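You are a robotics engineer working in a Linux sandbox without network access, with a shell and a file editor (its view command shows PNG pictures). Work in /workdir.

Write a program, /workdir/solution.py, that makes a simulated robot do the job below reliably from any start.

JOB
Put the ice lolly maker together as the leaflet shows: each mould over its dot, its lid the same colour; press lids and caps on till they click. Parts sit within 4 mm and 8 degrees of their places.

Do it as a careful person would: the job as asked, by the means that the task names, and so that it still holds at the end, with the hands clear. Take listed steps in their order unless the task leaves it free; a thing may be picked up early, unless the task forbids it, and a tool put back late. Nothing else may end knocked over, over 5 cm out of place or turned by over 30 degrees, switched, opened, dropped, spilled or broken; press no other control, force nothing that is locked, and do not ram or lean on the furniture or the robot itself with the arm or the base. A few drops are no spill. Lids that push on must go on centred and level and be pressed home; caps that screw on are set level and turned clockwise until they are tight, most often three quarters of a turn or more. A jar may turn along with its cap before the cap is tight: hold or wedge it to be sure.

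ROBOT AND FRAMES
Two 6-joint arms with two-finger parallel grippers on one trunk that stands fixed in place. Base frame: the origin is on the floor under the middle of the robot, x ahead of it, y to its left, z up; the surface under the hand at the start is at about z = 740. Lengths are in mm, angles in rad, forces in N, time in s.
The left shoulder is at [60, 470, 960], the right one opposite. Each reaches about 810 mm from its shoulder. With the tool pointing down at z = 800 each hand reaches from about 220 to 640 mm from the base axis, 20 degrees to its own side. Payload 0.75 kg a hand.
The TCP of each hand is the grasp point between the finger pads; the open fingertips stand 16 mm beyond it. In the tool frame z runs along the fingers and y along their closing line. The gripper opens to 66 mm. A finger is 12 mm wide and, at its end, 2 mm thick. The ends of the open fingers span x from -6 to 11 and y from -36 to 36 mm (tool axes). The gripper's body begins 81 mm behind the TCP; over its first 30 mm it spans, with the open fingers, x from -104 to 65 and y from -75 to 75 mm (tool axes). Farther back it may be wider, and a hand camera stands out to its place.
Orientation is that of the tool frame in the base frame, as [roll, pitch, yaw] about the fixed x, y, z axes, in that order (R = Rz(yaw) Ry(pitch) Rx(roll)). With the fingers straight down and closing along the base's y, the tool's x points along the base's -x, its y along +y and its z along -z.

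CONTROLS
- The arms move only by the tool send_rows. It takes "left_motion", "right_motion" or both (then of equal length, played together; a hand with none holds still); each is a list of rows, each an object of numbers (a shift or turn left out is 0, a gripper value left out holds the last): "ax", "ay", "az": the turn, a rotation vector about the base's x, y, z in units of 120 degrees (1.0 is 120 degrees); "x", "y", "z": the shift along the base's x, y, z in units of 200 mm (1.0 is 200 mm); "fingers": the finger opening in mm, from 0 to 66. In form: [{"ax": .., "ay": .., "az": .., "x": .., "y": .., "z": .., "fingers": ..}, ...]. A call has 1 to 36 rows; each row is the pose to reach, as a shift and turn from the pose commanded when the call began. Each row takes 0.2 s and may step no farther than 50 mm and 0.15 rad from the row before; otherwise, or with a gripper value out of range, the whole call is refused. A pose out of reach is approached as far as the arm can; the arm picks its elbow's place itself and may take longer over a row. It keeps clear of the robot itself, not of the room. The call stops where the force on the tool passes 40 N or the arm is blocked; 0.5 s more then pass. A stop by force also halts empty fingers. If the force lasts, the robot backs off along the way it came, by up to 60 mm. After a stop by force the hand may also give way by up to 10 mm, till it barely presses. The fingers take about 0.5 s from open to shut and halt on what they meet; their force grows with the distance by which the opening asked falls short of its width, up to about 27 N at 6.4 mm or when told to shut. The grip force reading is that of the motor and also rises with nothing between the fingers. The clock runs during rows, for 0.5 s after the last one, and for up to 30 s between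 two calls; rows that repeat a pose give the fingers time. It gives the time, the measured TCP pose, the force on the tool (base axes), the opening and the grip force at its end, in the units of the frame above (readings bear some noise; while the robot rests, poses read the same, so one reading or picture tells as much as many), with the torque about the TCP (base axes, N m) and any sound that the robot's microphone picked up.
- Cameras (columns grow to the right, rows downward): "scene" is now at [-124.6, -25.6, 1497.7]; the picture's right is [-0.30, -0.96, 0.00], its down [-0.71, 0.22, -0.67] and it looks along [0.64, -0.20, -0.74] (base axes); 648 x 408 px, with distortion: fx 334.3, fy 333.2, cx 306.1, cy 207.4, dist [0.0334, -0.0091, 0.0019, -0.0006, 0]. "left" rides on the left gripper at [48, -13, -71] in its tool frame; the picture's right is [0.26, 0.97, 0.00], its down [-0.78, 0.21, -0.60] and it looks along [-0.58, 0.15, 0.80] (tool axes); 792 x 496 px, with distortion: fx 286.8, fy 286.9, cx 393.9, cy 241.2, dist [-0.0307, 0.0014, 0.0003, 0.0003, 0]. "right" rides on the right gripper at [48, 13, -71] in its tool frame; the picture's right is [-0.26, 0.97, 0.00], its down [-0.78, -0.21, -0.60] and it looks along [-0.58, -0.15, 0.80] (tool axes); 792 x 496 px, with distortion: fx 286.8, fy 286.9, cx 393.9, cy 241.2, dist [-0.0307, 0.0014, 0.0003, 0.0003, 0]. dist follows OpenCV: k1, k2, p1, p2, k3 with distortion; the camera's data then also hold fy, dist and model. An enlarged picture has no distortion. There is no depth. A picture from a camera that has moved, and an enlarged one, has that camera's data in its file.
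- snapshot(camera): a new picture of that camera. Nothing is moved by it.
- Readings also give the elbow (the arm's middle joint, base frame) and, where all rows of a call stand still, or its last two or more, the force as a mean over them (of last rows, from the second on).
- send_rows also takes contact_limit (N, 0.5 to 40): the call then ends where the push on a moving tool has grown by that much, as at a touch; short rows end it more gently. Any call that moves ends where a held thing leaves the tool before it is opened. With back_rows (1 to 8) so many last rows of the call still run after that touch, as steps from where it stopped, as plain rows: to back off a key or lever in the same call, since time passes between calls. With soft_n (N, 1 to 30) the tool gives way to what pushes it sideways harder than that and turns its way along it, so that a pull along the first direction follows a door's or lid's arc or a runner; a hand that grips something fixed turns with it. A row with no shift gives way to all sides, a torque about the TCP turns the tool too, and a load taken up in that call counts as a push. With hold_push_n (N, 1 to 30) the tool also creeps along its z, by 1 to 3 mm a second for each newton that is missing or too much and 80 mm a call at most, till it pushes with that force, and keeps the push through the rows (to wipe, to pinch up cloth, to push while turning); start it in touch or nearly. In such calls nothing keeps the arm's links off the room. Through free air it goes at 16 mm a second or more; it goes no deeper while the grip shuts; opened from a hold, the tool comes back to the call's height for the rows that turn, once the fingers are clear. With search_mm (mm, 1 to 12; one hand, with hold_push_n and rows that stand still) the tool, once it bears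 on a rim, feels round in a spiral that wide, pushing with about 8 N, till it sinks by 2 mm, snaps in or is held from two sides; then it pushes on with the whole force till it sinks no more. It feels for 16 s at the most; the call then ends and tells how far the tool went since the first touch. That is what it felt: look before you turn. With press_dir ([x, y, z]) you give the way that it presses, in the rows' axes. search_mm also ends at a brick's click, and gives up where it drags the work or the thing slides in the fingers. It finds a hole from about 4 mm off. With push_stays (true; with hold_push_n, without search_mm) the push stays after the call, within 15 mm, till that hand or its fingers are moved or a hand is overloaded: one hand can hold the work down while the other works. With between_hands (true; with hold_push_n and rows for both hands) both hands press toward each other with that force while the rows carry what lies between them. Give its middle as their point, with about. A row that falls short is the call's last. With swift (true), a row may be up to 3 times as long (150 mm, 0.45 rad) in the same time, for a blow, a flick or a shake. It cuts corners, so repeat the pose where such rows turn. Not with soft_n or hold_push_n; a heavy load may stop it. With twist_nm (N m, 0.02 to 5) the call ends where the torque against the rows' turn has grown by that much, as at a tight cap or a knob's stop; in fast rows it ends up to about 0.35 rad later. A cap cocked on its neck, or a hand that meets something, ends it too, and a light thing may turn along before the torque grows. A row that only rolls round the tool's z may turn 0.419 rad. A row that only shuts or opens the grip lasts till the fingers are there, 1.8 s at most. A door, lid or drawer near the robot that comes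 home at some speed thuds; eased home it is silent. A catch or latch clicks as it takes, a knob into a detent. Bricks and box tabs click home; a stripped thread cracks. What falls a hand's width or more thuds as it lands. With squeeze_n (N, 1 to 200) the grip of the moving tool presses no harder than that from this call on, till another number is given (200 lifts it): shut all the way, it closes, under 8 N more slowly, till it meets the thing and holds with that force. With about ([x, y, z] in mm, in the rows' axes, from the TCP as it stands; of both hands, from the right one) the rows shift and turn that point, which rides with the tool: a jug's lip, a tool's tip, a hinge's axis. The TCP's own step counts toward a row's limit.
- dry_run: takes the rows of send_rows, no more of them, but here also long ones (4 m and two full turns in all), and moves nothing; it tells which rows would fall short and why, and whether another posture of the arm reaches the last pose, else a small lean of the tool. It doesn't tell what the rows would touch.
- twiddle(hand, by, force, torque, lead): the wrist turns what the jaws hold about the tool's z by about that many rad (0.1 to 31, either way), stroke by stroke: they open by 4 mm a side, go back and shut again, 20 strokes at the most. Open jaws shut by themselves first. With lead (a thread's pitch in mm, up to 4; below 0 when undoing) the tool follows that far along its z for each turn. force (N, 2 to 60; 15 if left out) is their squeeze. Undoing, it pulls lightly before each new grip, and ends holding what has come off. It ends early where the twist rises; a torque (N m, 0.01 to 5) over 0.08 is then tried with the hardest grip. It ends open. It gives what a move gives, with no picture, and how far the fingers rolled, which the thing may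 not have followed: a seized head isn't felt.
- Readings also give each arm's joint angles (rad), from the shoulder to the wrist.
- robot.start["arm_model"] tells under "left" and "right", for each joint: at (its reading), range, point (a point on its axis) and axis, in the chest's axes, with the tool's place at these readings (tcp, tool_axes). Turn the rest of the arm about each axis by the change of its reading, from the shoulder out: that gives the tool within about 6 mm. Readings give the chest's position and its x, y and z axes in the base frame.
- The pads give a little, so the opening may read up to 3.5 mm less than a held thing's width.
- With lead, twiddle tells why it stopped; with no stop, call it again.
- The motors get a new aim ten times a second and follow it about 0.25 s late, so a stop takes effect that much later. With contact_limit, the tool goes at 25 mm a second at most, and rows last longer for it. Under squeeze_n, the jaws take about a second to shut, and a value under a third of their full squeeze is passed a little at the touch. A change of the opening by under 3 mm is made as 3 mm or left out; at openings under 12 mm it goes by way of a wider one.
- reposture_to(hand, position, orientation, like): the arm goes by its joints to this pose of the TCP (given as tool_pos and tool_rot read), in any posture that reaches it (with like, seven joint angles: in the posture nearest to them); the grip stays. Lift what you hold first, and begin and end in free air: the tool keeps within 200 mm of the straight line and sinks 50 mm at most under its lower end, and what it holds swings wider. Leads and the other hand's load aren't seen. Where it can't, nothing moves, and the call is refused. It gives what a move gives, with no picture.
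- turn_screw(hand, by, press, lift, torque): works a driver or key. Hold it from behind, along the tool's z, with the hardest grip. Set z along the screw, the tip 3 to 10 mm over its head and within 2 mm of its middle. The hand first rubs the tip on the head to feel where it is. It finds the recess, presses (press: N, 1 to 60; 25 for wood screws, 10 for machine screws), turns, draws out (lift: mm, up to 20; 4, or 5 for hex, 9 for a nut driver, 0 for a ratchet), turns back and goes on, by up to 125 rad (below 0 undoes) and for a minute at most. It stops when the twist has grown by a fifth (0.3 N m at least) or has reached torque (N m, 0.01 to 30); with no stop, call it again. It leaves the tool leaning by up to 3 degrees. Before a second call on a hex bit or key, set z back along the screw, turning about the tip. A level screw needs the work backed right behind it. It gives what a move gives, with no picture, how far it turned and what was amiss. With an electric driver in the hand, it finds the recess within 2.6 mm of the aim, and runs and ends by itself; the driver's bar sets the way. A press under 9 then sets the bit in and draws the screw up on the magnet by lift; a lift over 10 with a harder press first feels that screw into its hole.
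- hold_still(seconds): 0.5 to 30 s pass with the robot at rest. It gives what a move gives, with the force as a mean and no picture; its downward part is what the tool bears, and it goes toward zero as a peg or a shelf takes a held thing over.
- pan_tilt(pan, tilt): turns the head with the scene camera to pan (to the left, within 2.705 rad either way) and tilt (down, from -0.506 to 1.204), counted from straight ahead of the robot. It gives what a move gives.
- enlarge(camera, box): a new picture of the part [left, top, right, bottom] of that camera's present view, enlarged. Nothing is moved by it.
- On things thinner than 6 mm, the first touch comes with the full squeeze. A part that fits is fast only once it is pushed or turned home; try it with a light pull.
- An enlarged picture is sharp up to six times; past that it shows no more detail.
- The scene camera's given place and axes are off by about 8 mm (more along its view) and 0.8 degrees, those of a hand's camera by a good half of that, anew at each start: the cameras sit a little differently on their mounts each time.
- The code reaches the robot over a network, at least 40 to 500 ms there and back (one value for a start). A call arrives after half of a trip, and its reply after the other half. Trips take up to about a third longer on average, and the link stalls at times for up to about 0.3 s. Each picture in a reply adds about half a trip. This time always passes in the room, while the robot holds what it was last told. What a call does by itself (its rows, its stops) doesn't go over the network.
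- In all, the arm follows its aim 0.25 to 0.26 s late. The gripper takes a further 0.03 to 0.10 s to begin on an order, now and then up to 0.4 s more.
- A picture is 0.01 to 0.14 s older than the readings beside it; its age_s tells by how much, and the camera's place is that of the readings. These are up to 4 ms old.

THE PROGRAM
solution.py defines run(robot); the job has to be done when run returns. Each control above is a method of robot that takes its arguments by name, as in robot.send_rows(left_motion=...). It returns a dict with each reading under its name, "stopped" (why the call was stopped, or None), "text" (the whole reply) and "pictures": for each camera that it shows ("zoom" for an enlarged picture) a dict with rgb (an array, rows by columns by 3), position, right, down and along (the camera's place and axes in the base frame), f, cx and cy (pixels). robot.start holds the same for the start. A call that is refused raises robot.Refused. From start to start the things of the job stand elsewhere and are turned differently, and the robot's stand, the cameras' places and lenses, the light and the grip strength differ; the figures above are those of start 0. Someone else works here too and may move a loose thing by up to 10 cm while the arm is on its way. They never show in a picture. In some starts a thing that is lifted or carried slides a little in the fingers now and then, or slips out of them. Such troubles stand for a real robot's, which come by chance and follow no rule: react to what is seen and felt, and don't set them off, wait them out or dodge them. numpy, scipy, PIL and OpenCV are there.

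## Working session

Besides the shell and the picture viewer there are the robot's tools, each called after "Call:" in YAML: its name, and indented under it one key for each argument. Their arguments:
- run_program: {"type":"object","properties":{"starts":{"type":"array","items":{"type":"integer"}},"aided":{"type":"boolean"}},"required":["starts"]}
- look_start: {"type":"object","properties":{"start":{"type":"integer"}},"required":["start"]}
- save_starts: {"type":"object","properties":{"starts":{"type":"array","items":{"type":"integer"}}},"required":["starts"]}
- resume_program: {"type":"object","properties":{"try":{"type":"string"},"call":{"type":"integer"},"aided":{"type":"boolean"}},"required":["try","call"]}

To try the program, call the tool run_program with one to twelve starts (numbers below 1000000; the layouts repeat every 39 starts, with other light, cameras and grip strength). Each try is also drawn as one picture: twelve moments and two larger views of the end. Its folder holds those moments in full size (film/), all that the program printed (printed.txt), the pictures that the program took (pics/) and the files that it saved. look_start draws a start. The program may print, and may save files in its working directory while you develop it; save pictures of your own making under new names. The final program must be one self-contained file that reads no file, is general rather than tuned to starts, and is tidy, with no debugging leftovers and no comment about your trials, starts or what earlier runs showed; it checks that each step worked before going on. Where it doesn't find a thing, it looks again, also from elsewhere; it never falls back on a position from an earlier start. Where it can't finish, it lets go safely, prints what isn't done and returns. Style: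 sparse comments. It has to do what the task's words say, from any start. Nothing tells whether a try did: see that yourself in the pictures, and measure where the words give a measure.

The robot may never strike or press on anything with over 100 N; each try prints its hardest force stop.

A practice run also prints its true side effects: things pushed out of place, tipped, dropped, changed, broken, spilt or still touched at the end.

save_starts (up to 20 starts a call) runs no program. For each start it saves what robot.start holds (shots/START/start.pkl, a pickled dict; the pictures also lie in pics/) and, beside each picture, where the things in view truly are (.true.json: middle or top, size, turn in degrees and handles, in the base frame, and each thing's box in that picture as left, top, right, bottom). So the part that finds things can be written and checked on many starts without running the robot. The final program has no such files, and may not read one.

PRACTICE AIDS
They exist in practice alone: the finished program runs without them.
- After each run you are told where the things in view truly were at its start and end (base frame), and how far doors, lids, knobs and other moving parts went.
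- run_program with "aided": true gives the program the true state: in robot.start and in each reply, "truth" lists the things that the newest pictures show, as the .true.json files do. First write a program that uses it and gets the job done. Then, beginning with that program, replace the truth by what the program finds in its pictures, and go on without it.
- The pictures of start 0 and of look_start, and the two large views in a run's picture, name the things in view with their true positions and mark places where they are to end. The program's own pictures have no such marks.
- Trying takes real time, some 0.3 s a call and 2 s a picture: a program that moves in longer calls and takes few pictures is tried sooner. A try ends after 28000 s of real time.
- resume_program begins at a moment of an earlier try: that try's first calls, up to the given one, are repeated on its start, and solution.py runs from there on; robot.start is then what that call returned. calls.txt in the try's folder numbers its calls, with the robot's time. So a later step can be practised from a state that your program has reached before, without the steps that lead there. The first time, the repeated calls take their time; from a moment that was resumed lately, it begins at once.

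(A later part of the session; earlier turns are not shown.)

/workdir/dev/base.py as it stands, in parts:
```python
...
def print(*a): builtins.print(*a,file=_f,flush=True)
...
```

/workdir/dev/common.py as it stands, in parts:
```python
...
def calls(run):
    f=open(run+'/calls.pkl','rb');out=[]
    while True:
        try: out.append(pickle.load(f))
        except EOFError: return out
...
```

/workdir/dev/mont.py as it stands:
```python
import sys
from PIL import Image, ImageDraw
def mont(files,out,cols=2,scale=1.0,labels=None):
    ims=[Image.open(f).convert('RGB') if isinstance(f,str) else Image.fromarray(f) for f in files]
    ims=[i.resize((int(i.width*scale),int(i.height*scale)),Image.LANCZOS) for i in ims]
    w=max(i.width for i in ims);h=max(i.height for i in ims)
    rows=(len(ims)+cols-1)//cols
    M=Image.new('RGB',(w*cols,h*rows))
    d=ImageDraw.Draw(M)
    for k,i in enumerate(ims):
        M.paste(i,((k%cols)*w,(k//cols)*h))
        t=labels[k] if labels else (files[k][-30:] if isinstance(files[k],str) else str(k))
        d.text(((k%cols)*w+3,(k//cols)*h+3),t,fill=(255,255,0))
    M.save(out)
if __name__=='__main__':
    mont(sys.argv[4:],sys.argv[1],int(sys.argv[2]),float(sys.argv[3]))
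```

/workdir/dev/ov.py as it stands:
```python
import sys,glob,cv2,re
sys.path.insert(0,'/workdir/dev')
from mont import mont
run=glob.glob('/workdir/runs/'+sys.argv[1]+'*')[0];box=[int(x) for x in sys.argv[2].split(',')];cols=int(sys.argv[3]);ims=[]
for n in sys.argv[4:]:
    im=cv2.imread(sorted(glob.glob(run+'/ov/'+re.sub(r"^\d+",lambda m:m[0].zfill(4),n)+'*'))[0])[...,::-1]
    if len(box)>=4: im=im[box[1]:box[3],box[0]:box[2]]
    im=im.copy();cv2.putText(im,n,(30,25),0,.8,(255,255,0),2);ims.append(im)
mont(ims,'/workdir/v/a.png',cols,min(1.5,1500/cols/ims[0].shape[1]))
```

Call:
run_program:
  starts: [19,41,42,44,46,48,49,52,53,57]
  aided: true

```text
start 19: the program ran to its end; ended at 952 s after 565 calls; force stops 0; side effects: none; picture: runs/020_start19/film.png
truly, at the start (base frame, mm): lolly stand base middle [427.0, -44.0, 754.0], turned -85.0 degrees; mould plate middle [564.0, -20.0, 757.0], turned -92.0 degrees; stand post middle [390.0, -263.0, 793.0], turned -76.0 degrees; stand post middle [439.0, -251.0, 793.0], turned -76.0 degrees; red lolly mould middle [315.0, 22.0, 784.0], turned 62.0 degrees; lolly stick middle [401.0, -307.0, 795.0], turned -76.0 degrees; yellow lolly mould middle [282.0, 165.0, 784.0], turned -149.0 degrees; lolly stick middle [413.0, -350.0, 795.0], turned -76.0 degrees; green lolly mould middle [473.0, 140.0, 784.0], turned 110.0 degrees; lolly stick middle [450.0, -294.0, 795.0], turned -76.0 degrees; blue lolly mould middle [547.0, 231.0, 784.0], turned -179.0 degrees; lolly stick middle [461.0, -338.0, 795.0], turned -76.0 degrees; post cap middle [337.0, -35.0, 748.0], turned -179.0 degrees; post cap middle [511.0, -204.0, 748.0], turned 83.0 degrees; red mould lid middle [289.0,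 -303.0, 750.0], turned -103.0 degrees; yellow mould lid middle [329.0, -228.0, 750.0], turned -174.0 degrees
truly, at the end (base frame, mm): lolly stand base middle [427.0, -44.0, 754.0], turned -85.0 degrees; mould plate middle [427.0, -44.0, 827.0], turned -86.0 degrees; stand post middle [418.0, 70.0, 796.0], turned 8.0 degrees; stand post middle [436.0, -159.0, 796.0], turned 8.0 degrees; red lolly mould middle [422.0, 29.0, 805.0], turned 73.0 degrees; lolly stick middle [433.0, -116.0, 849.0], turned -92.0 degrees; yellow lolly mould middle [426.0, -20.0, 805.0], turned -101.0 degrees; lolly stick middle [428.0, -67.0, 849.0], turned -92.0 degrees; green lolly mould middle [428.0, -68.0, 805.0], turned 118.0 degrees; lolly stick middle [425.0, -20.0, 849.0], turned -80.0 degrees; blue lolly mould middle [433.0, -116.0, 805.0], turned -149.0 degrees; lolly stick middle [422.0, 29.0, 849.0], turned -92.0 degrees; post cap middle [436.0, -159.0, 840.0], turned 151.0 degrees; post cap middle [418.0, 70.0, 840.0], turned 52.0 degrees; red mould lid middle [422.0, 29.0, 850.0], turned 168.0 degrees; yellow mould lid middle [425.0, -20.0, 850.0], turned -86.0 degrees
The lolly maker is put together.

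start 41: the program ran to its end; ended at 750 s after 543 calls; force stops 0; side effects: none; picture: runs/020_start41/film.png
truly, at the start (base frame, mm): lolly stand base middle [471.0, -11.0, 754.0], turned -100.0 degrees; mould plate middle [603.0, -8.0, 757.0], turned -87.0 degrees; stand post middle [477.0, -249.0, 793.0], turned -74.0 degrees; stand post middle [525.0, -234.0, 793.0], turned -74.0 degrees; red lolly mould middle [548.0, 226.0, 784.0], turned 29.0 degrees; lolly stick middle [489.0, -292.0, 795.0], turned -74.0 degrees; yellow lolly mould middle [429.0, 333.0, 784.0], turned -2.0 degrees; lolly stick middle [502.0, -335.0, 795.0], turned -74.0 degrees; green lolly mould middle [582.0, 307.0, 784.0], turned 178.0 degrees; lolly stick middle [537.0, -278.0, 795.0], turned -74.0 degrees; blue lolly mould middle [348.0, 136.0, 784.0], turned -88.0 degrees; lolly stick middle [550.0, -321.0, 795.0], turned -74.0 degrees; post cap middle [363.0, 60.0, 748.0], turned 39.0 degrees; post cap middle [376.0, 14.0, 748.0], turned 13.0 degrees; red mould lid middle [320.0, -213.0, 750.0], turned -144.0 degrees; yellow mould lid middle [683.0, -206.0, 750.0], turned 8.0 degrees
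truly, at the end (base frame, mm): lolly stand base middle [471.0, -11.0, 754.0], turned -99.0 degrees; mould plate middle [471.0, -10.0, 827.0], turned -100.0 degrees; stand post middle [490.0, 102.0, 796.0], turned 50.0 degrees; stand post middle [452.0, -124.0, 796.0], turned 7.0 degrees; red lolly mould middle [483.0, 61.0, 805.0], turned -13.0 degrees; lolly stick middle [459.0, -82.0, 849.0], turned -41.0 degrees; yellow lolly mould middle [475.0, 13.0, 805.0], turned -81.0 degrees; lolly stick middle [468.0, -33.0, 849.0], turned -60.0 degrees; green lolly mould middle [467.0, -33.0, 805.0], turned 116.0 degrees; lolly stick middle [483.0, 62.0, 849.0], turned 30.0 degrees; blue lolly mould middle [459.0, -82.0, 805.0], turned -78.0 degrees; lolly stick middle [476.0, 13.0, 849.0], turned -10.0 degrees; post cap middle [490.0, 102.0, 840.0], turned -52.0 degrees; post cap middle [452.0, -124.0, 840.0], turned 31.0 degrees; red mould lid middle [483.0, 61.0, 850.0], turned -36.0 degrees; yellow mould lid middle [476.0, 13.0, 850.0], turned 49.0 degrees
The lolly maker is put together.

start 42: the program ran to its end; ended at 930 s after 571 calls; force stops 0; side effects: none; picture: runs/020_start42/film.png
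truly, at the start (base frame, mm): lolly stand base middle [487.0, -124.0, 754.0], turned -91.0 degrees; mould plate middle [599.0, -109.0, 757.0], turned -87.0 degrees; stand post middle [500.0, -300.0, 793.0], turned -85.0 degrees; stand post middle [550.0, -295.0, 793.0], turned -85.0 degrees; red lolly mould middle [416.0, 87.0, 784.0], turned 9.0 degrees; lolly stick middle [504.0, -345.0, 795.0], turned -85.0 degrees; yellow lolly mould middle [684.0, 65.0, 784.0], turned -6.0 degrees; lolly stick middle [508.0, -390.0, 795.0], turned -85.0 degrees; green lolly mould middle [680.0, 196.0, 784.0], turned 152.0 degrees; lolly stick middle [554.0, -340.0, 795.0], turned -85.0 degrees; blue lolly mould middle [539.0, 187.0, 784.0], turned -5.0 degrees; lolly stick middle [558.0, -385.0, 795.0], turned -85.0 degrees; post cap middle [370.0, -225.0, 748.0], turned 132.0 degrees; post cap middle [303.0, -123.0, 748.0], turned 73.0 degrees; red mould lid middle [362.0, -426.0, 750.0], turned 7.0 degrees; yellow mould lid middle [617.0, -457.0, 750.0], turned -21.0 degrees
truly, at the end (base frame, mm): lolly stand base middle [487.0, -124.0, 754.0], turned -91.0 degrees; mould plate middle [488.0, -123.0, 827.0], turned -91.0 degrees; stand post middle [489.0, -9.0, 796.0], turned -1.0 degrees; stand post middle [486.0, -239.0, 796.0], turned 0.0 degrees; red lolly mould middle [489.0, -51.0, 805.0], turned 20.0 degrees; lolly stick middle [487.0, -147.0, 849.0], turned -40.0 degrees; yellow lolly mould middle [488.0, -99.0, 805.0], turned -14.0 degrees; lolly stick middle [487.0, -196.0, 849.0], turned -43.0 degrees; green lolly mould middle [487.0, -147.0, 805.0], turned 142.0 degrees; lolly stick middle [489.0, -52.0, 849.0], turned -60.0 degrees; blue lolly mould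 middle [487.0, -196.0, 805.0], turned -60.0 degrees; lolly stick middle [488.0, -99.0, 849.0], turned -50.0 degrees; post cap middle [486.0, -239.0, 840.0], turned 122.0 degrees; post cap middle [489.0, -9.0, 840.0], turned 4.0 degrees; red mould lid middle [489.0, -51.0, 850.0], turned -52.0 degrees; yellow mould lid middle [488.0, -99.0, 850.0], turned 39.0 degrees
The lolly maker is put together.

start 44: the program ran to its end; ended at 954 s after 736 calls; force stops 2, the hardest at 40 N; side effects: lo knob1 is still touched; picture: runs/020_start44/film.png
truly, at the start (base frame, mm): lolly stand base middle [427.0, -113.0, 754.0], turned -90.0 degrees; mould plate middle [549.0, -149.0, 757.0], turned -99.0 degrees; stand post middle [409.0, -346.0, 793.0], turned -65.0 degrees; stand post middle [455.0, -325.0, 793.0], turned -65.0 degrees; red lolly mould middle [291.0, 40.0, 784.0], turned 114.0 degrees; lolly stick middle [428.0, -387.0, 795.0], turned -65.0 degrees; yellow lolly mould middle [553.0, 67.0, 784.0], turned -66.0 degrees; lolly stick middle [447.0, -428.0, 795.0], turned -65.0 degrees; green lolly mould middle [616.0, 231.0, 784.0], turned -94.0 degrees; lolly stick middle [474.0, -366.0, 795.0], turned -65.0 degrees; blue lolly mould middle [413.0, 80.0, 784.0], turned 133.0 degrees; lolly stick middle [493.0, -407.0, 795.0], turned -65.0 degrees; post cap middle [334.0, -53.0, 748.0], turned -45.0 degrees; post cap middle [352.0, 103.0, 748.0], turned 109.0 degrees; red mould lid middle [299.0, -412.0, 750.0], turned -146.0 degrees; yellow mould lid middle [615.0, -428.0, 750.0], turned 111.0 degrees
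truly, at the end (base frame, mm): lolly stand base middle [428.0, -112.0, 754.0], turned -90.0 degrees; mould plate middle [428.0, -112.0, 827.0], turned -90.0 degrees; stand post middle [427.0, 3.0, 796.0], turned 13.0 degrees; stand post middle [428.0, -227.0, 796.0], turned 4.0 degrees; red lolly mould middle [291.0, 40.0, 784.0], turned 114.0 degrees; lolly stick middle [427.0, -388.0, 795.0], turned -63.0 degrees; yellow lolly mould middle [553.0, 67.0, 784.0], turned -66.0 degrees; lolly stick middle [447.0, -429.0, 795.0], turned -63.0 degrees; green lolly mould middle [616.0, 231.0, 784.0], turned -94.0 degrees; lolly stick middle [472.0, -366.0, 795.0], turned -63.0 degrees; blue lolly mould middle [413.0, 80.0, 784.0], turned 133.0 degrees; lolly stick middle [492.0, -406.0, 795.0], turned -63.0 degrees; post cap middle [329.0, -482.0, 1039.0], turned -22.0 degrees; post cap middle [352.0, 103.0, 748.0], turned 109.0 degrees; red mould lid middle [299.0, -412.0, 750.0], turned -146.0 degrees; yellow mould lid middle [615.0, -428.0, 750.0], turned 111.0 degrees
Trouble: the cap doesn't go into its place.
Trouble: the cap doesn't go into its place.
Trouble: the cap doesn't go into its place.
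Trouble: the cap doesn't go into its place.
Trouble: the cap doesn't go into its place.
Trouble: the cap doesn't go into its place.
Trouble: the cap doesn't go into its place.
Not done: cap on the plate, cap on the plate, red mould on the plate, yellow mould on the plate, green mould on the plate, blue mould on the plate, red lid on the red mould, yellow lid on the yellow mould, green lid on the green mould, blue lid on the blue mould, stick on the red lid, stick on the yellow lid, stick on the green lid, stick on the blue lid

start 46: the program ran to its end; ended at 883 s after 644 calls; force stops 0; side effects: none; picture: runs/020_start46/film.png
truly, at the start (base frame, mm): lolly stand base middle [477.0, 16.0, 754.0], turned -93.0 degrees; mould plate middle [597.0, 32.0, 757.0], turned -79.0 degrees; stand post middle [527.0, -185.0, 793.0], turned -93.0 degrees; stand post middle [577.0, -187.0, 793.0], turned -93.0 degrees; red lolly mould middle [496.0, 330.0, 784.0], turned 114.0 degrees; lolly stick middle [525.0, -230.0, 795.0], turned -93.0 degrees; yellow lolly mould middle [497.0, 251.0, 784.0], turned -23.0 degrees; lolly stick middle [523.0, -275.0, 795.0], turned -93.0 degrees; green lolly mould middle [331.0, 157.0, 784.0], turned -145.0 degrees; lolly stick middle [575.0, -232.0, 795.0], turned -93.0 degrees; blue lolly mould middle [345.0, 289.0, 784.0], turned -54.0 degrees; lolly stick middle [573.0, -277.0, 795.0], turned -93.0 degrees; post cap middle [427.0, 256.0, 748.0], turned 166.0 degrees; post cap middle [364.0, 86.0, 748.0], turned -99.0 degrees; red mould lid middle [419.0, -273.0, 750.0], turned 162.0 degrees; yellow mould lid middle [323.0, -176.0, 750.0], turned 45.0 degrees
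truly, at the end (base frame, mm): lolly stand base middle [477.0, 15.0, 754.0], turned -93.0 degrees; mould plate middle [477.0, 16.0, 827.0], turned -93.0 degrees; stand post middle [483.0, 130.0, 796.0], turned -5.0 degrees; stand post middle [472.0, -100.0, 796.0], turned -130.0 degrees; red lolly mould middle [480.0, 87.0, 805.0], turned 83.0 degrees; lolly stick middle [479.0, 87.0, 849.0], turned 10.0 degrees; yellow lolly mould middle [477.0, 40.0, 805.0], turned -41.0 degrees; lolly stick middle [472.0, -57.0, 849.0], turned -100.0 degrees; green lolly mould middle [475.0, -9.0, 805.0], turned -96.0 degrees; lolly stick middle [477.0, 41.0, 849.0], turned -31.0 degrees; blue lolly mould middle [473.0, -57.0, 805.0], turned 27.0 degrees; lolly stick middle [475.0, -9.0, 849.0], turned -51.0 degrees; post cap middle [483.0, 130.0, 840.0], turned 53.0 degrees; post cap middle [471.0, -100.0, 840.0], turned -129.0 degrees; red mould lid middle [479.0, 87.0, 850.0], turned -58.0 degrees; yellow mould lid middle [477.0, 40.0, 850.0], turned 135.0 degrees
The lolly maker is put together.

start 48: the program ran to its end; ended at 875 s after 610 calls; force stops 0; side effects: none; picture: runs/020_start48/film.png
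truly, at the start (base frame, mm): lolly stand base middle [434.0, -1.0, 754.0], turned -93.0 degrees; mould plate middle [547.0, 6.0, 757.0], turned -90.0 degrees; stand post middle [497.0, -190.0, 793.0], turned -95.0 degrees; stand post middle [547.0, -194.0, 793.0], turned -95.0 degrees; red lolly mould middle [491.0, 234.0, 784.0], turned -60.0 degrees; lolly stick middle [494.0, -235.0, 795.0], turned -95.0 degrees; yellow lolly mould middle [307.0, 170.0, 784.0], turned -23.0 degrees; lolly stick middle [490.0, -280.0, 795.0], turned -95.0 degrees; green lolly mould middle [282.0, 276.0, 784.0], turned 53.0 degrees; lolly stick middle [543.0, -239.0, 795.0], turned -95.0 degrees; blue lolly mould middle [287.0, 86.0, 784.0], turned -87.0 degrees; lolly stick middle [540.0, -284.0, 795.0], turned -95.0 degrees; post cap middle [321.0, -72.0, 748.0], turned -63.0 degrees; post cap middle [420.0, -178.0, 748.0], turned -165.0 degrees; red mould lid middle [524.0, -353.0, 750.0], turned -57.0 degrees; yellow mould lid middle [409.0, -288.0, 750.0], turned 73.0 degrees
truly, at the end (base frame, mm): lolly stand base middle [431.0, -5.0, 754.0], turned -92.0 degrees; mould plate middle [431.0, -4.0, 827.0], turned -92.0 degrees; stand post middle [434.0, 110.0, 796.0], turned -15.0 degrees; stand post middle [427.0, -119.0, 796.0], turned -129.0 degrees; red lolly mould middle [433.0, 67.0, 805.0], turned -80.0 degrees; lolly stick middle [430.0, -28.0, 849.0], turned -60.0 degrees; yellow lolly mould middle [431.0, 21.0, 805.0], turned 7.0 degrees; lolly stick middle [428.0, -75.0, 849.0], turned -60.0 degrees; green lolly mould middle [430.0, -28.0, 805.0], turned 93.0 degrees; lolly stick middle [433.0, 67.0, 849.0], turned -20.0 degrees; blue lolly mould middle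 [428.0, -76.0, 805.0], turned -118.0 degrees; lolly stick middle [431.0, 20.0, 849.0], turned -50.0 degrees; post cap middle [434.0, 110.0, 840.0], turned -63.0 degrees; post cap middle [427.0, -119.0, 840.0], turned 136.0 degrees; red mould lid middle [433.0, 67.0, 850.0], turned -69.0 degrees; yellow mould lid middle [431.0, 21.0, 850.0], turned 163.0 degrees
The lolly maker is put together.

start 49: the program ran to its end; ended at 958 s after 591 calls; force stops 0; side effects: none; picture: runs/020_start49/film.png
truly, at the start (base frame, mm): lolly stand base middle [404.0, 39.0, 754.0], turned -88.0 degrees; mould plate middle [552.0, -36.0, 757.0], turned -94.0 degrees; stand post middle [459.0, -222.0, 793.0], turned -88.0 degrees; stand post middle [509.0, -220.0, 793.0], turned -88.0 degrees; red lolly mould middle [518.0, 312.0, 784.0], turned -119.0 degrees; lolly stick middle [460.0, -267.0, 795.0], turned -88.0 degrees; yellow lolly mould middle [284.0, 24.0, 784.0], turned 64.0 degrees; lolly stick middle [461.0, -312.0, 795.0], turned -88.0 degrees; green lolly mould middle [611.0, 248.0, 784.0], turned 94.0 degrees; lolly stick middle [510.0, -265.0, 795.0], turned -88.0 degrees; blue lolly mould middle [441.0, 233.0, 784.0], turned 96.0 degrees; lolly stick middle [511.0, -310.0, 795.0], turned -88.0 degrees; post cap middle [265.0, -38.0, 748.0], turned 162.0 degrees; post cap middle [328.0, 284.0, 748.0], turned 17.0 degrees; red mould lid middle [328.0, -217.0, 750.0], turned -40.0 degrees; yellow mould lid middle [280.0, -120.0, 750.0], turned -105.0 degrees
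truly, at the end (base frame, mm): lolly stand base middle [404.0, 42.0, 754.0], turned -88.0 degrees; mould plate middle [404.0, 42.0, 827.0], turned -88.0 degrees; stand post middle [408.0, -73.0, 796.0], turned -119.0 degrees; stand post middle [400.0, 157.0, 796.0], turned -60.0 degrees; red lolly mould middle [402.0, 115.0, 805.0], turned -78.0 degrees; lolly stick middle [405.0, 20.0, 849.0], turned -100.0 degrees; yellow lolly mould middle [404.0, 67.0, 805.0], turned 86.0 degrees; lolly stick middle [406.0, -29.0, 849.0], turned -89.0 degrees; green lolly mould middle [405.0, 19.0, 805.0], turned 53.0 degrees; lolly stick middle [404.0, 68.0, 849.0], turned -89.0 degrees; blue lolly mould middle [406.0, -29.0, 805.0], turned 107.0 degrees; lolly stick middle [401.0, 116.0, 849.0], turned -130.0 degrees; post cap middle [408.0, -73.0, 840.0], turned 92.0 degrees; post cap middle [400.0, 157.0, 840.0], turned -22.0 degrees; red mould lid middle [402.0, 115.0, 850.0], turned -109.0 degrees; yellow mould lid middle [404.0, 67.0, 850.0], turned -162.0 degrees
The lolly maker is put together.

start 52: the program ran to its end; ended at 948 s after 617 calls; force stops 0; side effects: none; picture: runs/020_start52/film.png
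truly, at the start (base frame, mm): lolly stand base middle [476.0, 35.0, 754.0], turned -95.0 degrees; mould plate middle [587.0, 12.0, 757.0], turned -89.0 degrees; stand post middle [461.0, -165.0, 793.0], turned -87.0 degrees; stand post middle [511.0, -163.0, 793.0], turned -87.0 degrees; red lolly mould middle [372.0, 229.0, 784.0], turned 19.0 degrees; lolly stick middle [463.0, -210.0, 795.0], turned -87.0 degrees; yellow lolly mould middle [302.0, 302.0, 784.0], turned -21.0 degrees; lolly stick middle [465.0, -255.0, 795.0], turned -87.0 degrees; green lolly mould middle [292.0, -69.0, 784.0], turned 91.0 degrees; lolly stick middle [513.0, -208.0, 795.0], turned -87.0 degrees; blue lolly mould middle [466.0, 228.0, 784.0], turned 13.0 degrees; lolly stick middle [515.0, -253.0, 795.0], turned -87.0 degrees; post cap middle [435.0, -308.0, 748.0], turned 179.0 degrees; post cap middle [322.0, 75.0, 748.0], turned -79.0 degrees; red mould lid middle [349.0, -141.0, 750.0], turned -7.0 degrees; yellow mould lid middle [496.0, -321.0, 750.0], turned -19.0 degrees
truly, at the end (base frame, mm): lolly stand base middle [475.0, 37.0, 754.0], turned -96.0 degrees; mould plate middle [475.0, 38.0, 827.0], turned -96.0 degrees; stand post middle [487.0, 152.0, 796.0], turned -51.0 degrees; stand post middle [462.0, -77.0, 796.0], turned -120.0 degrees; red lolly mould middle [483.0, 110.0, 805.0], turned 5.0 degrees; lolly stick middle [471.0, 15.0, 849.0], turned -111.0 degrees; yellow lolly mould middle [477.0, 61.0, 805.0], turned 28.0 degrees; lolly stick middle [466.0, -34.0, 849.0], turned -77.0 degrees; green lolly mould middle [471.0, 14.0, 805.0], turned 109.0 degrees; lolly stick middle [483.0, 111.0, 849.0], turned -65.0 degrees; blue lolly mould middle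 [466.0, -34.0, 805.0], turned 38.0 degrees; lolly stick middle [476.0, 61.0, 849.0], turned -141.0 degrees; post cap middle [462.0, -77.0, 840.0], turned 159.0 degrees; post cap middle [487.0, 152.0, 840.0], turned -58.0 degrees; red mould lid middle [483.0, 110.0, 850.0], turned -18.0 degrees; yellow mould lid middle [477.0, 61.0, 850.0], turned -80.0 degrees
Trouble: the plate slipped out of the fingers.
The lolly maker is put together.

start 53: the program ran to its end; ended at 278 s after 213 calls; force stops 0; side effects: none; picture: runs/020_start53/film.png
truly, at the start (base frame, mm): lolly stand base middle [474.0, 0.0, 754.0], turned -81.0 degrees; mould plate middle [623.0, -19.0, 757.0], turned -102.0 degrees; stand post middle [495.0, -194.0, 793.0], turned -94.0 degrees; stand post middle [545.0, -197.0, 793.0], turned -94.0 degrees; red lolly mould middle [545.0, 273.0, 784.0], turned -55.0 degrees; lolly stick middle [492.0, -239.0, 795.0], turned -94.0 degrees; yellow lolly mould middle [396.0, 234.0, 784.0], turned 30.0 degrees; lolly stick middle [488.0, -284.0, 795.0], turned -94.0 degrees; green lolly mould middle [317.0, 35.0, 784.0], turned -112.0 degrees; lolly stick middle [541.0, -242.0, 795.0], turned -94.0 degrees; blue lolly mould middle [568.0, 177.0, 784.0], turned -4.0 degrees; lolly stick middle [538.0, -287.0, 795.0], turned -94.0 degrees; post cap middle [379.0, -170.0, 748.0], turned 162.0 degrees; post cap middle [420.0, -226.0, 748.0], turned -49.0 degrees; red mould lid middle [678.0, -318.0, 750.0], turned 132.0 degrees; yellow mould lid middle [425.0, -342.0, 750.0], turned 58.0 degrees
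truly, at the end (base frame, mm): lolly stand base middle [474.0, -1.0, 754.0], turned -81.0 degrees; mould plate middle [474.0, -1.0, 828.0], turned -81.0 degrees; stand post middle [456.0, 113.0, 796.0], turned 13.0 degrees; stand post middle [491.0, -115.0, 796.0], turned -130.0 degrees; red lolly mould middle [545.0, 273.0, 784.0], turned -55.0 degrees; lolly stick middle [489.0, -241.0, 795.0], turned -93.0 degrees; yellow lolly mould middle [396.0, 234.0, 784.0], turned 30.0 degrees; lolly stick middle [487.0, -285.0, 795.0], turned -93.0 degrees; green lolly mould middle [317.0, 35.0, 784.0], turned -112.0 degrees; lolly stick middle [539.0, -243.0, 795.0], turned -93.0 degrees; blue lolly mould middle [568.0, 177.0, 784.0], turned -4.0 degrees; lolly stick middle [537.0, -288.0, 795.0], turned -93.0 degrees; post cap middle [381.0, -169.0, 748.0], turned -133.0 degrees; post cap middle [420.0, -226.0, 748.0], turned -49.0 degrees; red mould lid middle [678.0, -318.0, 750.0], turned 132.0 degrees; yellow mould lid middle [425.0, -342.0, 750.0], turned 58.0 degrees
Trouble: the cap can't be brought to its place in this grip.
Trouble: the cap can't be brought to its place in this grip.
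Trouble: the cap can't be brought to its place in this grip.
Trouble: the cap can't be brought to its place in this grip.
Trouble: the cap can't be brought to its place in this grip.
Trouble: the cap can't be brought to its place in this grip.
Trouble: the cap can't be brought to its place in this grip.
Not done: cap on the plate, cap on the plate, red mould on the plate, yellow mould on the plate, green mould on the plate, blue mould on the plate, red lid on the red mould, yellow lid on the yellow mould, green lid on the green mould, blue lid on the blue mould, stick on the red lid, stick on the yellow lid, stick on the green lid, stick on the blue lid

start 57: the program ran to its end; ended at 917 s after 562 calls; force stops 0; side effects: none; picture: runs/020_start57/film.png
truly, at the start (base frame, mm): lolly stand base middle [451.0, -92.0, 754.0], turned 91.0 degrees; mould plate middle [614.0, -47.0, 757.0], turned -83.0 degrees; stand post middle [512.0, -319.0, 793.0], turned -92.0 degrees; stand post middle [562.0, -321.0, 793.0], turned -92.0 degrees; red lolly mould middle [371.0, 230.0, 784.0], turned -12.0 degrees; lolly stick middle [510.0, -364.0, 795.0], turned -92.0 degrees; yellow lolly mould middle [323.0, 88.0, 784.0], turned 69.0 degrees; lolly stick middle [509.0, -409.0, 795.0], turned -92.0 degrees; green lolly mould middle [309.0, -40.0, 784.0], turned 13.0 degrees; lolly stick middle [560.0, -366.0, 795.0], turned -92.0 degrees; blue lolly mould middle [424.0, 124.0, 784.0], turned -92.0 degrees; lolly stick middle [559.0, -411.0, 795.0], turned -92.0 degrees; post cap middle [485.0, 149.0, 748.0], turned -98.0 degrees; post cap middle [446.0, -288.0, 748.0], turned -115.0 degrees; red mould lid middle [322.0, -373.0, 750.0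], turned -84.0 degrees; yellow mould lid middle [402.0, -413.0, 750.0], turned -40.0 degrees
truly, at the end (base frame, mm): lolly stand base middle [450.0, -93.0, 754.0], turned 91.0 degrees; mould plate middle [450.0, -92.0, 827.0], turned -89.0 degrees; stand post middle [449.0, 22.0, 796.0], turned -1.0 degrees; stand post middle [452.0, -208.0, 796.0], turned 10.0 degrees; red lolly mould middle [451.0, -163.0, 805.0], turned 20.0 degrees; lolly stick middle [449.0, -68.0, 849.0], turned -60.0 degrees; yellow lolly mould middle [450.0, -115.0, 805.0], turned 52.0 degrees; lolly stick middle [450.0, -163.0, 849.0], turned -70.0 degrees; green lolly mould middle [449.0, -68.0, 805.0], turned 3.0 degrees; lolly stick middle [449.0, -115.0, 849.0], turned -61.0 degrees; blue lolly mould middle [448.0, -19.0, 805.0], turned -134.0 degrees; lolly stick middle [448.0, -20.0, 849.0], turned -52.0 degrees; post cap middle [449.0, 22.0, 840.0], turned -28.0 degrees; post cap middle [452.0, -208.0, 840.0], turned -155.0 degrees; red mould lid middle [450.0, -163.0, 850.0], turned -53.0 degrees; yellow mould lid middle [450.0, -115.0, 850.0], turned 30.0 degrees
The lolly maker is put together.
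```

```bash
cd /workdir; grep -m1 -A34 "cap at" runs/020_start44/log.txt | cut -c1-210; echo; grep -A14 "cap at" runs/020_start53/log.txt | cut -c1-180 | head -24; echo; grep -m1 -A26 "plate at" runs/020_start52/log.txt | cut -c1-150
```

```text
[110] cap at [338. -51.] -> plate [115.   0.] right cost 0.1 az-10 tilt0 0.0 cpu 0.4 real 271
  [112] look right cap=0.91/d0.7 | 
  [114] look right cap=0.84/d0.6 | ymo:0.0 sst:0.3
  [115] settle 1 [-0.7 -0.2  0.1] 0.4deg
  [116] settle 1 [-0.8 -0.4 -0.9] 0.2deg
  [117] look right cap=0.95/d0.2 | 
  [121] look right plate=0.93/d0.3 base=0.99/d0.3 | 
  [121] look held cap True (0.73,) [0.88] d0.6 0.1deg lean 1.7
  [123] look right plate=0.86/d0.3 base=0.84/d0.3 | 
  [123] look held cap True (0.73,) [0.86] d0.2 0.1deg lean 0.3
  [124] settle 1 [-0.2 -0.8  0.6] 0.9deg
  [131] sink p0:9.0(-1,-1)F4 p0:8.9(2,2)F1 p4:7.9(1,2)F13 p8:1.9(-0,-0)F12 p8:1.6(-0,-0)F17 p12:1.1(1,1)F19 p16:-4.1(0,-0)F18
  [133] look right plate=1.00/d0.9 base=0.93/d0.4 | 
  [133] HELD cap True (0.73,) [0.95] d7.7 13.5deg lean 11.9
  [133] NOT SITTING [-1.1 -0.8  3.8] 11.9
  [135] look right plate=0.93/d0.3 base=0.82/d0.4 | 
  [136] look head plate=0.99/d0.4 base=0.99/d0.3 | 
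  [136] look held cap True (0.68,) [0.9] d0.0 0.1deg lean 12.0
  [138] look right plate=0.90/d0.5 base=1.00/d0.4 | ymo:0.0
  [139] look head plate=0.97/d0.0 base=0.99/d0.0 | 
  [139] look held cap True (0.68,) [0.89 0.5 ] d0.2 0.2deg lean 0.4
  [142] settle 3 [-0.1  0.  -0.8] 1.2deg
  [147] sink p0:8.8(2,2)F-2 p0:4.6(0,1)F3 p0:4.1(2,0)F10 p4:3.7(3,1)F16 p8:3.7(5,1)F9
  [151] look right plate=0.96/d0.2 base=0.99/d0.3 | ymo:0.0
  [152] look head plate=0.97/d0.2 base=0.99/d0.1 | 
  [152] HELD cap False (0.68,) [0.9  0.44] d0.0 0.0deg lean 0.8
  [152] HELD cap True (0.55, True) [] d0.1 0.1deg lean 0.8
  [154] settle 2 [-0.8  0.2 -1. ] 0.2deg
  [159] sink p0:8.9(1,1)F5 p0:8.7(2,0)F9 p4:8.6(2,0)F14 p8:6.1(0,1)F15 p8:4.9(1,2)F16
  [163] look right plate=0.93/d0.2 base=0.99/d0.1 | ymo:0.0
  [164] look head plate=0.98/d0.1 base=0.99/d0.1 | 
  [164] HELD cap True (0.68,) [0.89  nan] d0.8 17.6deg lean 17.1
  [166] look right plate=0.97/d0.6 base=1.00/d0.7 | 
  [167] look head plate=0.99/d0.0 base=0.99/d0.0 | 
  [167] look held cap True (0.68,) [0.89] d0.5 0.3deg lean 0.7

[128] cap at [ 384. -175.] -> plate [-115.    0.] right cost 3.5 az-60 tilt39 -0.0 cpu 0.5 real 303
  [130] look right cap=0.90/d0.4 | 
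  [132] look right cap=0.83/d0.9 | 
  [133] settle 1 [-0.6 -0.3  1.6] 0.8deg
  [137] settle 4 [0.1 0.6 1.7] 0.2deg
  [138] look right cap=0.85/d0.3 | 
  [142] look right plate=1.00/d0.4 base=-X/d0.4 | 
  [142] look held cap True (0.73,) [0.93] d0.3 0.7deg lean 3.6
  [144] look right plate=0.98/d0.4 base=1.00/d0.3 | 
  [144] look held cap True (0.73,) [0.87] d0.1 0.7deg lean 1.5
  [147] settle 3 [-0.1 -0.3 -1.1] 0.4deg
  [157] sink p0:9.2(-0,-1)F2 p0:7.9(-0,-1)F3 p4:4.5(1,-1)F6 p4:4.2(-0,-1)F8 p8:2.3(2,0)F12 p8:2.3(2,0)F12 p12:1.3(1,-0)F17 p12:1.1(1,0)F15 p16:1.0(1,0)F20 p20:-1.5(1,-1)F23
  [159] look right plate=0.97/d2.0 base=-X/d0.8 | 
  [159] HELD cap False (0.73,) [0.55] d0.0 0.0deg lean 0.1
  [160] look head plate=0.84/d0.3 base=1.00/d0.8 | 

[108] plate at [589.  20.] -> base [0. 0.] left cost 4.4 az-0 tilt30 49.0 cpu 1.9 real 261
  [111] look left plate=0.96/d0.2 | 
  [113] look left plate=0.98/d0.2 | 
  [114] settle 1 [ 0.1 -0.5  2.1] 0.9deg
  [115] settle 1 [-0.5 -0.8  2.1] 1.0deg
  [116] look left plate=0.97/d0.1 | 
  [118] !! stopped in row 5 (left hand): the held thing left the tool; the commanded pose is now the measured one None ['stopped in row 5 (left hand):
[118] TROUBLE the plate slipped out of the fingers
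  [126] search plate[583, 22]
  [126] look head stick=0.85/d0.0 stick=0.94/d0.1 stick=0.94/d0.0 stick=0.82/d0.1 | 
[126] plate at [583.  22.] -> base [0. 0.] right cost 4.8 az1 tilt18 -112.0 cpu 2.3 real 298
  [128] look right plate=0.89/d1.1 | 
  [130] look right plate=0.95/d1.1 | 
  [131] settle 1 [ 0.2 -0.9 -0.6] 0.3deg
  [132] settle 1 [-0.7 -1.  -1.6] 0.2deg
  [133] look right plate=0.95/d0.3 | 
  [137] look right base=0.98/d0.7 post=0.92/d0.7 post=-X/d0.6 | yli:0.4
  [137] HELD plate True (0.73,) [0.94] d2.8 0.6deg lean 0.7
  [139] look right base=1.00/d0.4 post=0.86/d0.3 post=-X/d0.4 | 
  [140] look head base=0.99/d0.1 post=1.00/d0.1 post=1.00/d0.2 | 
  [140] look held plate True (0.68,) [0.96 0.97] d0.1 0.1deg lean 0.3
  [141] settle 1 [ 0.2 -0.1 -1.4] 0.1deg
  [148] sink p0:16.1(1,-0)F4 p0:11.2(0,-1)F2 p0:8.5(1,0)F2 p0:6.1(1,1)F3 p0:2.3(0,1)F1 p0:1.2(0,0)F4 p0:1.1(0,0)F3
  [150] look right base=0.96/d0.1 post=0.93/d0.4 post=-X/d0.2 | 
  [150] look held plate True (0.73,) [0.98] d0.1 0.1deg lean 0.3
  [150] look sits [-0.9  0.3  1.3] 0.3
  [150] release az-6 tilt18 opening 42.4 span 42.4
```

```bash
cd /workdir; grep -A8 "\[160\] look head plate" runs/020_start53/log.txt | cut -c1-160; grep -E "sink|!!|HELD cap True.* [1-9][0-9]\..deg" runs/020_start44/log.txt | sed -n 7,40p | cut -c1-190; cd dev; python3 - <<'E'
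from common import *
C=calls('/workdir/runs/020_start52')
print([(n,r.get('left_opening'),r.get('left_grasp_force')) for n,name,k,r in C[115:119]])
print([round(r['right_opening'],1) for n,name,k,r in calls('/workdir/runs/020_start44')[118:175] if 'right_opening' in r])
for n,name,k,r in calls('/workdir/runs/020_start44')[121:170]:
    if r.get('truth'):
        t=r['truth'];t=t['things'] if isinstance(t,dict) else t
        print(n,[(x['name'][-4:],x['centre'],x['tilt']) for x in t if x['name'] in('post cap','stand post') and abs(x['centre'][1]+227)<20]) if n in(123,133,139,151,163) else 0
E
python3 ov.py 020_start44 520,150,1120,650 3 123h0 133h0 139h0 151h0 163h0 167h0
```

```text
  [160] look head plate=0.84/d0.3 base=1.00/d0.8 | 
  [160] HELD cap False (0.68,) [0.57] d0.0 0.0deg lean 0.1
  [160] HELD cap True (0.55, True) [] d7.1 30.4deg lean 30.5
  [160] NOT SITTING [-1.1 -3.5  3. ] 30.5
  [162] look right plate=1.00/d0.4 base=-X/d0.3 | 
  [163] look head plate=0.93/d0.3 base=0.99/d0.2 | 
  [163] look held cap True (0.68,) [0.94] d1.0 0.9deg lean 31.1
[163] TROUBLE the cap can't be brought to its place in this grip
  [170] look head stick=0.75/d0.1 stick=0.93/d0.1 stick=0.70/d0.2 stick=0.86/d0.2 | 
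  [159] sink p0:8.9(1,1)F5 p0:8.7(2,0)F9 p4:8.6(2,0)F14 p8:6.1(0,1)F15 p8:4.9(1,2)F16
  [164] HELD cap True (0.68,) [0.89  nan] d0.8 17.6deg lean 17.1
  [174] sink p0:7.2(2,1)F4 p0:4.6(1,0)F7 p0:4.8(2,2)F12 p4:4.5(1,1)F15 p8:4.6(3,2)F22
  [188] sink p0:7.7(0,-1)F3 p0:4.9(0,-1)F5 p0:4.9(2,2)F14 p4:4.6(1,1)F13 p8:4.5(1,1)F19
  [201] sink p0:6.6(2,1)F3 p0:5.3(2,2)F-1 p4:4.3(1,2)F13 p8:4.1(1,2)F17
  [220] sink p0:8.1(-0,-1)F3 p0:4.5(1,1)F10 p0:4.5(1,1)F12 p4:4.6(2,1)F17 p8:4.5(2,1)F20
  [231] sink p0:9.4(0,-1)F5 p0:5.4(1,0)F6 p0:5.2(2,0)F11 p4:5.3(2,0)F16 p8:5.2(2,1)F19
  [242] sink p0:5.4(-0,0)F2 p0:5.3(2,0)F12 p4:5.2(2,1)F17 p8:5.0(2,1)F19
  [253] sink p0:8.3(1,1)F-4 p0:4.3(0,0)F5 p0:4.2(1,0)F10 p4:4.2(1,0)F14 p8:4.1(1,0)F19
  [264] sink p0:9.1(-1,-1)F0 p0:5.2(0,-1)F5 p0:5.0(2,0)F10 p4:4.8(2,1)F15 p8:4.5(2,0)F20
  [278] sink p0:6.4(0,0)F4 p0:4.5(3,2)F11 p0:4.6(1,2)F10 p4:4.4(1,1)F14 p8:4.2(1,1)F18
  [300] sink p0:7.8(2,1)F5 p0:5.0(1,1)F5 p0:4.8(1,1)F10 p4:4.6(1,1)F14 p8:4.5(2,1)F20
  [312] sink p0:8.0(1,0)F3 p0:4.6(0,0)F4 p0:4.4(0,0)F10 p4:4.5(1,1)F16 p8:4.3(1,1)F16
  [324] sink p0:8.0(-0,1)F3 p0:4.8(-1,-0)F7 p0:4.6(0,0)F11 p4:4.5(0,0)F16 p8:4.4(1,1)F21
  [335] sink p0:9.7(3,1)F-4 p0:5.0(-0,-0)F3 p0:4.7(1,-0)F9 p4:4.5(2,1)F18 p8:4.5(2,1)F21
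  [346] sink p0:7.0(1,1)F3 p0:5.0(2,0)F5 p0:4.8(3,2)F12 p4:4.6(2,1)F12 p8:4.4(2,1)F17
  [358] sink p0:10.4(1,1)F-2 p0:5.2(-1,0)F3 p0:4.4(1,2)F10 p4:5.0(2,2)F6 p8:4.3(1,2)F17
  [377] sink p0:9.7(0,-0)F4 p0:5.4(-0,-1)F7 p0:5.0(1,0)F12 p4:4.7(2,-0)F15 p8:4.6(2,0)F20
  [388] sink p0:7.9(1,0)F4 p0:5.1(0,0)F7 p0:5.0(2,1)F12 p4:4.7(3,1)F15 p8:4.5(2,0)F18
  [400] sink p0:6.8(-0,-1)F4 p0:5.2(1,0)F8 p0:4.9(1,0)F10 p4:4.9(1,1)F15 p8:4.7(1,1)F18
  [411] sink p0:5.5(1,-1)F2 p0:4.7(2,-0)F10 p4:4.6(3,-0)F15 p8:4.2(2,-1)F19
  [421] sink p0:8.9(-0,1)F3 p0:8.1(1,1)F9 p4:7.5(1,0)F15 p8:6.9(2,-0)F18
  [435] sink p0:9.0(-0,-0)F3 p0:5.7(-0,0)F6 p0:5.5(0,1)F10 p4:5.2(0,1)F13 p8:4.9(0,1)F18
  [453] sink p0:6.1(0,0)F5 p0:5.1(4,0)F8 p4:5.2(4,1)F8 p8:4.8(4,0)F19
  [468] sink p0:11.5(-0,1)F2 p0:9.0(1,1)F-3 p0:5.8(-0,1)F5 p0:5.7(2,1)F8 p4:5.2(2,0)F12 p8:4.9(3,0)F16
  [479] sink p0:7.7(1,0)F2 p0:5.4(1,1)F5 p0:5.2(2,1)F7 p4:4.9(3,1)F16 p8:4.8(2,1)F18
  [492] sink p0:9.6(1,0)F1 p0:6.7(3,1)F-3 p0:5.3(4,1)F8 p4:5.0(5,2)F16 p8:4.9(5,1)F18
  [505] sink p0:6.3(2,-1)F3 p0:6.0(4,1)F3 p4:5.1(4,0)F13 p8:4.9(5,0)F18
  [518] sink p0:6.6(-1,-0)F2 p0:5.7(3,1)F-0 p4:4.7(3,0)F11 p8:4.6(4,0)F16
  [538] sink p0:7.1(2,2)F4 p0:5.4(3,1)F8 p0:5.8(4,1)F0 p4:5.3(3,1)F12 p8:5.1(4,1)F16
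  [551] sink p0:8.6(2,1)F3 p0:6.2(1,1)F7 p0:5.7(3,2)F1 p4:5.4(2,1)F13 p8:5.2(3,1)F18
  [563] sink p0:6.2(1,0)F4 p0:5.4(3,1)F10 p4:5.2(4,1)F14 p8:5.3(4,1)F10
  [576] sink p0:9.0(0,-0)F4 p0:8.6(2,1)F11 p4:8.5(2,2)F4 p8:7.7(2,2)F18
  [590] sink p0:8.1(1,1)F3 p0:6.4(2,1)F9 p0:6.2(2,1)F7 p4:6.0(3,1)F12 p8:5.8(3,1)F16
[(115, 44.4, 0.1), (116, None, None), (117, 12.0, 31.8), (118, 0.0, 24.6)]
[20.8, 20.8, 20.8, 20.8, 20.8, 20.8, 20.8, 20.8, 20.6, 20.6, 20.6, 19.5, 19.3, 19.3, 19.3, 19.3, 19.3, 19.3, 19.3, 19.3, 19.3, 19.3, 19.3, 19.3, 19.3, 19.3, 19.3, 19.3, 19.3, 19.3, 19.3, 19.3, 19.3, 19.3, 19.3, 19.3, 19.3, 19.3, 19.3, 19.3, 19.3, 19.3, 19.3, 19.3]
123 [('post', [427.0, -228.0, 796.0], 0), (' cap', [425.0, -228.0, 860.0], 0)]
133 [('post', [427.0, -229.0, 796.0], 0), (' cap', [426.0, -230.0, 843.0], 12)]
139 [('post', [427.0, -229.0, 796.0], 0), (' cap', [428.0, -229.0, 858.0], 1)]
151 [('post', [427.0, -228.0, 796.0], 0), (' cap', [429.0, -227.0, 859.0], 1)]
163 [('post', [427.0, -228.0, 796.0], 0), (' cap', [431.0, -227.0, 862.0], 17)]Traceback (most recent call last):
  File "/workdir/dev/ov.py", line 6, in <module>
    im=cv2.imread(sorted(glob.glob(run+'/ov/'+re.sub(r"^\d+",lambda m:m[0].zfill(4),n)+'*'))[0])[...,::-1]
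                  ~~~~~~~~~~~~~~~~~~~~~~~~~~~~~~~~~~~~~~~~~~~~~~~~~~~~~~~~~~~~~~~~~~~~~~~~~~^^^
IndexError: list index out of range
```

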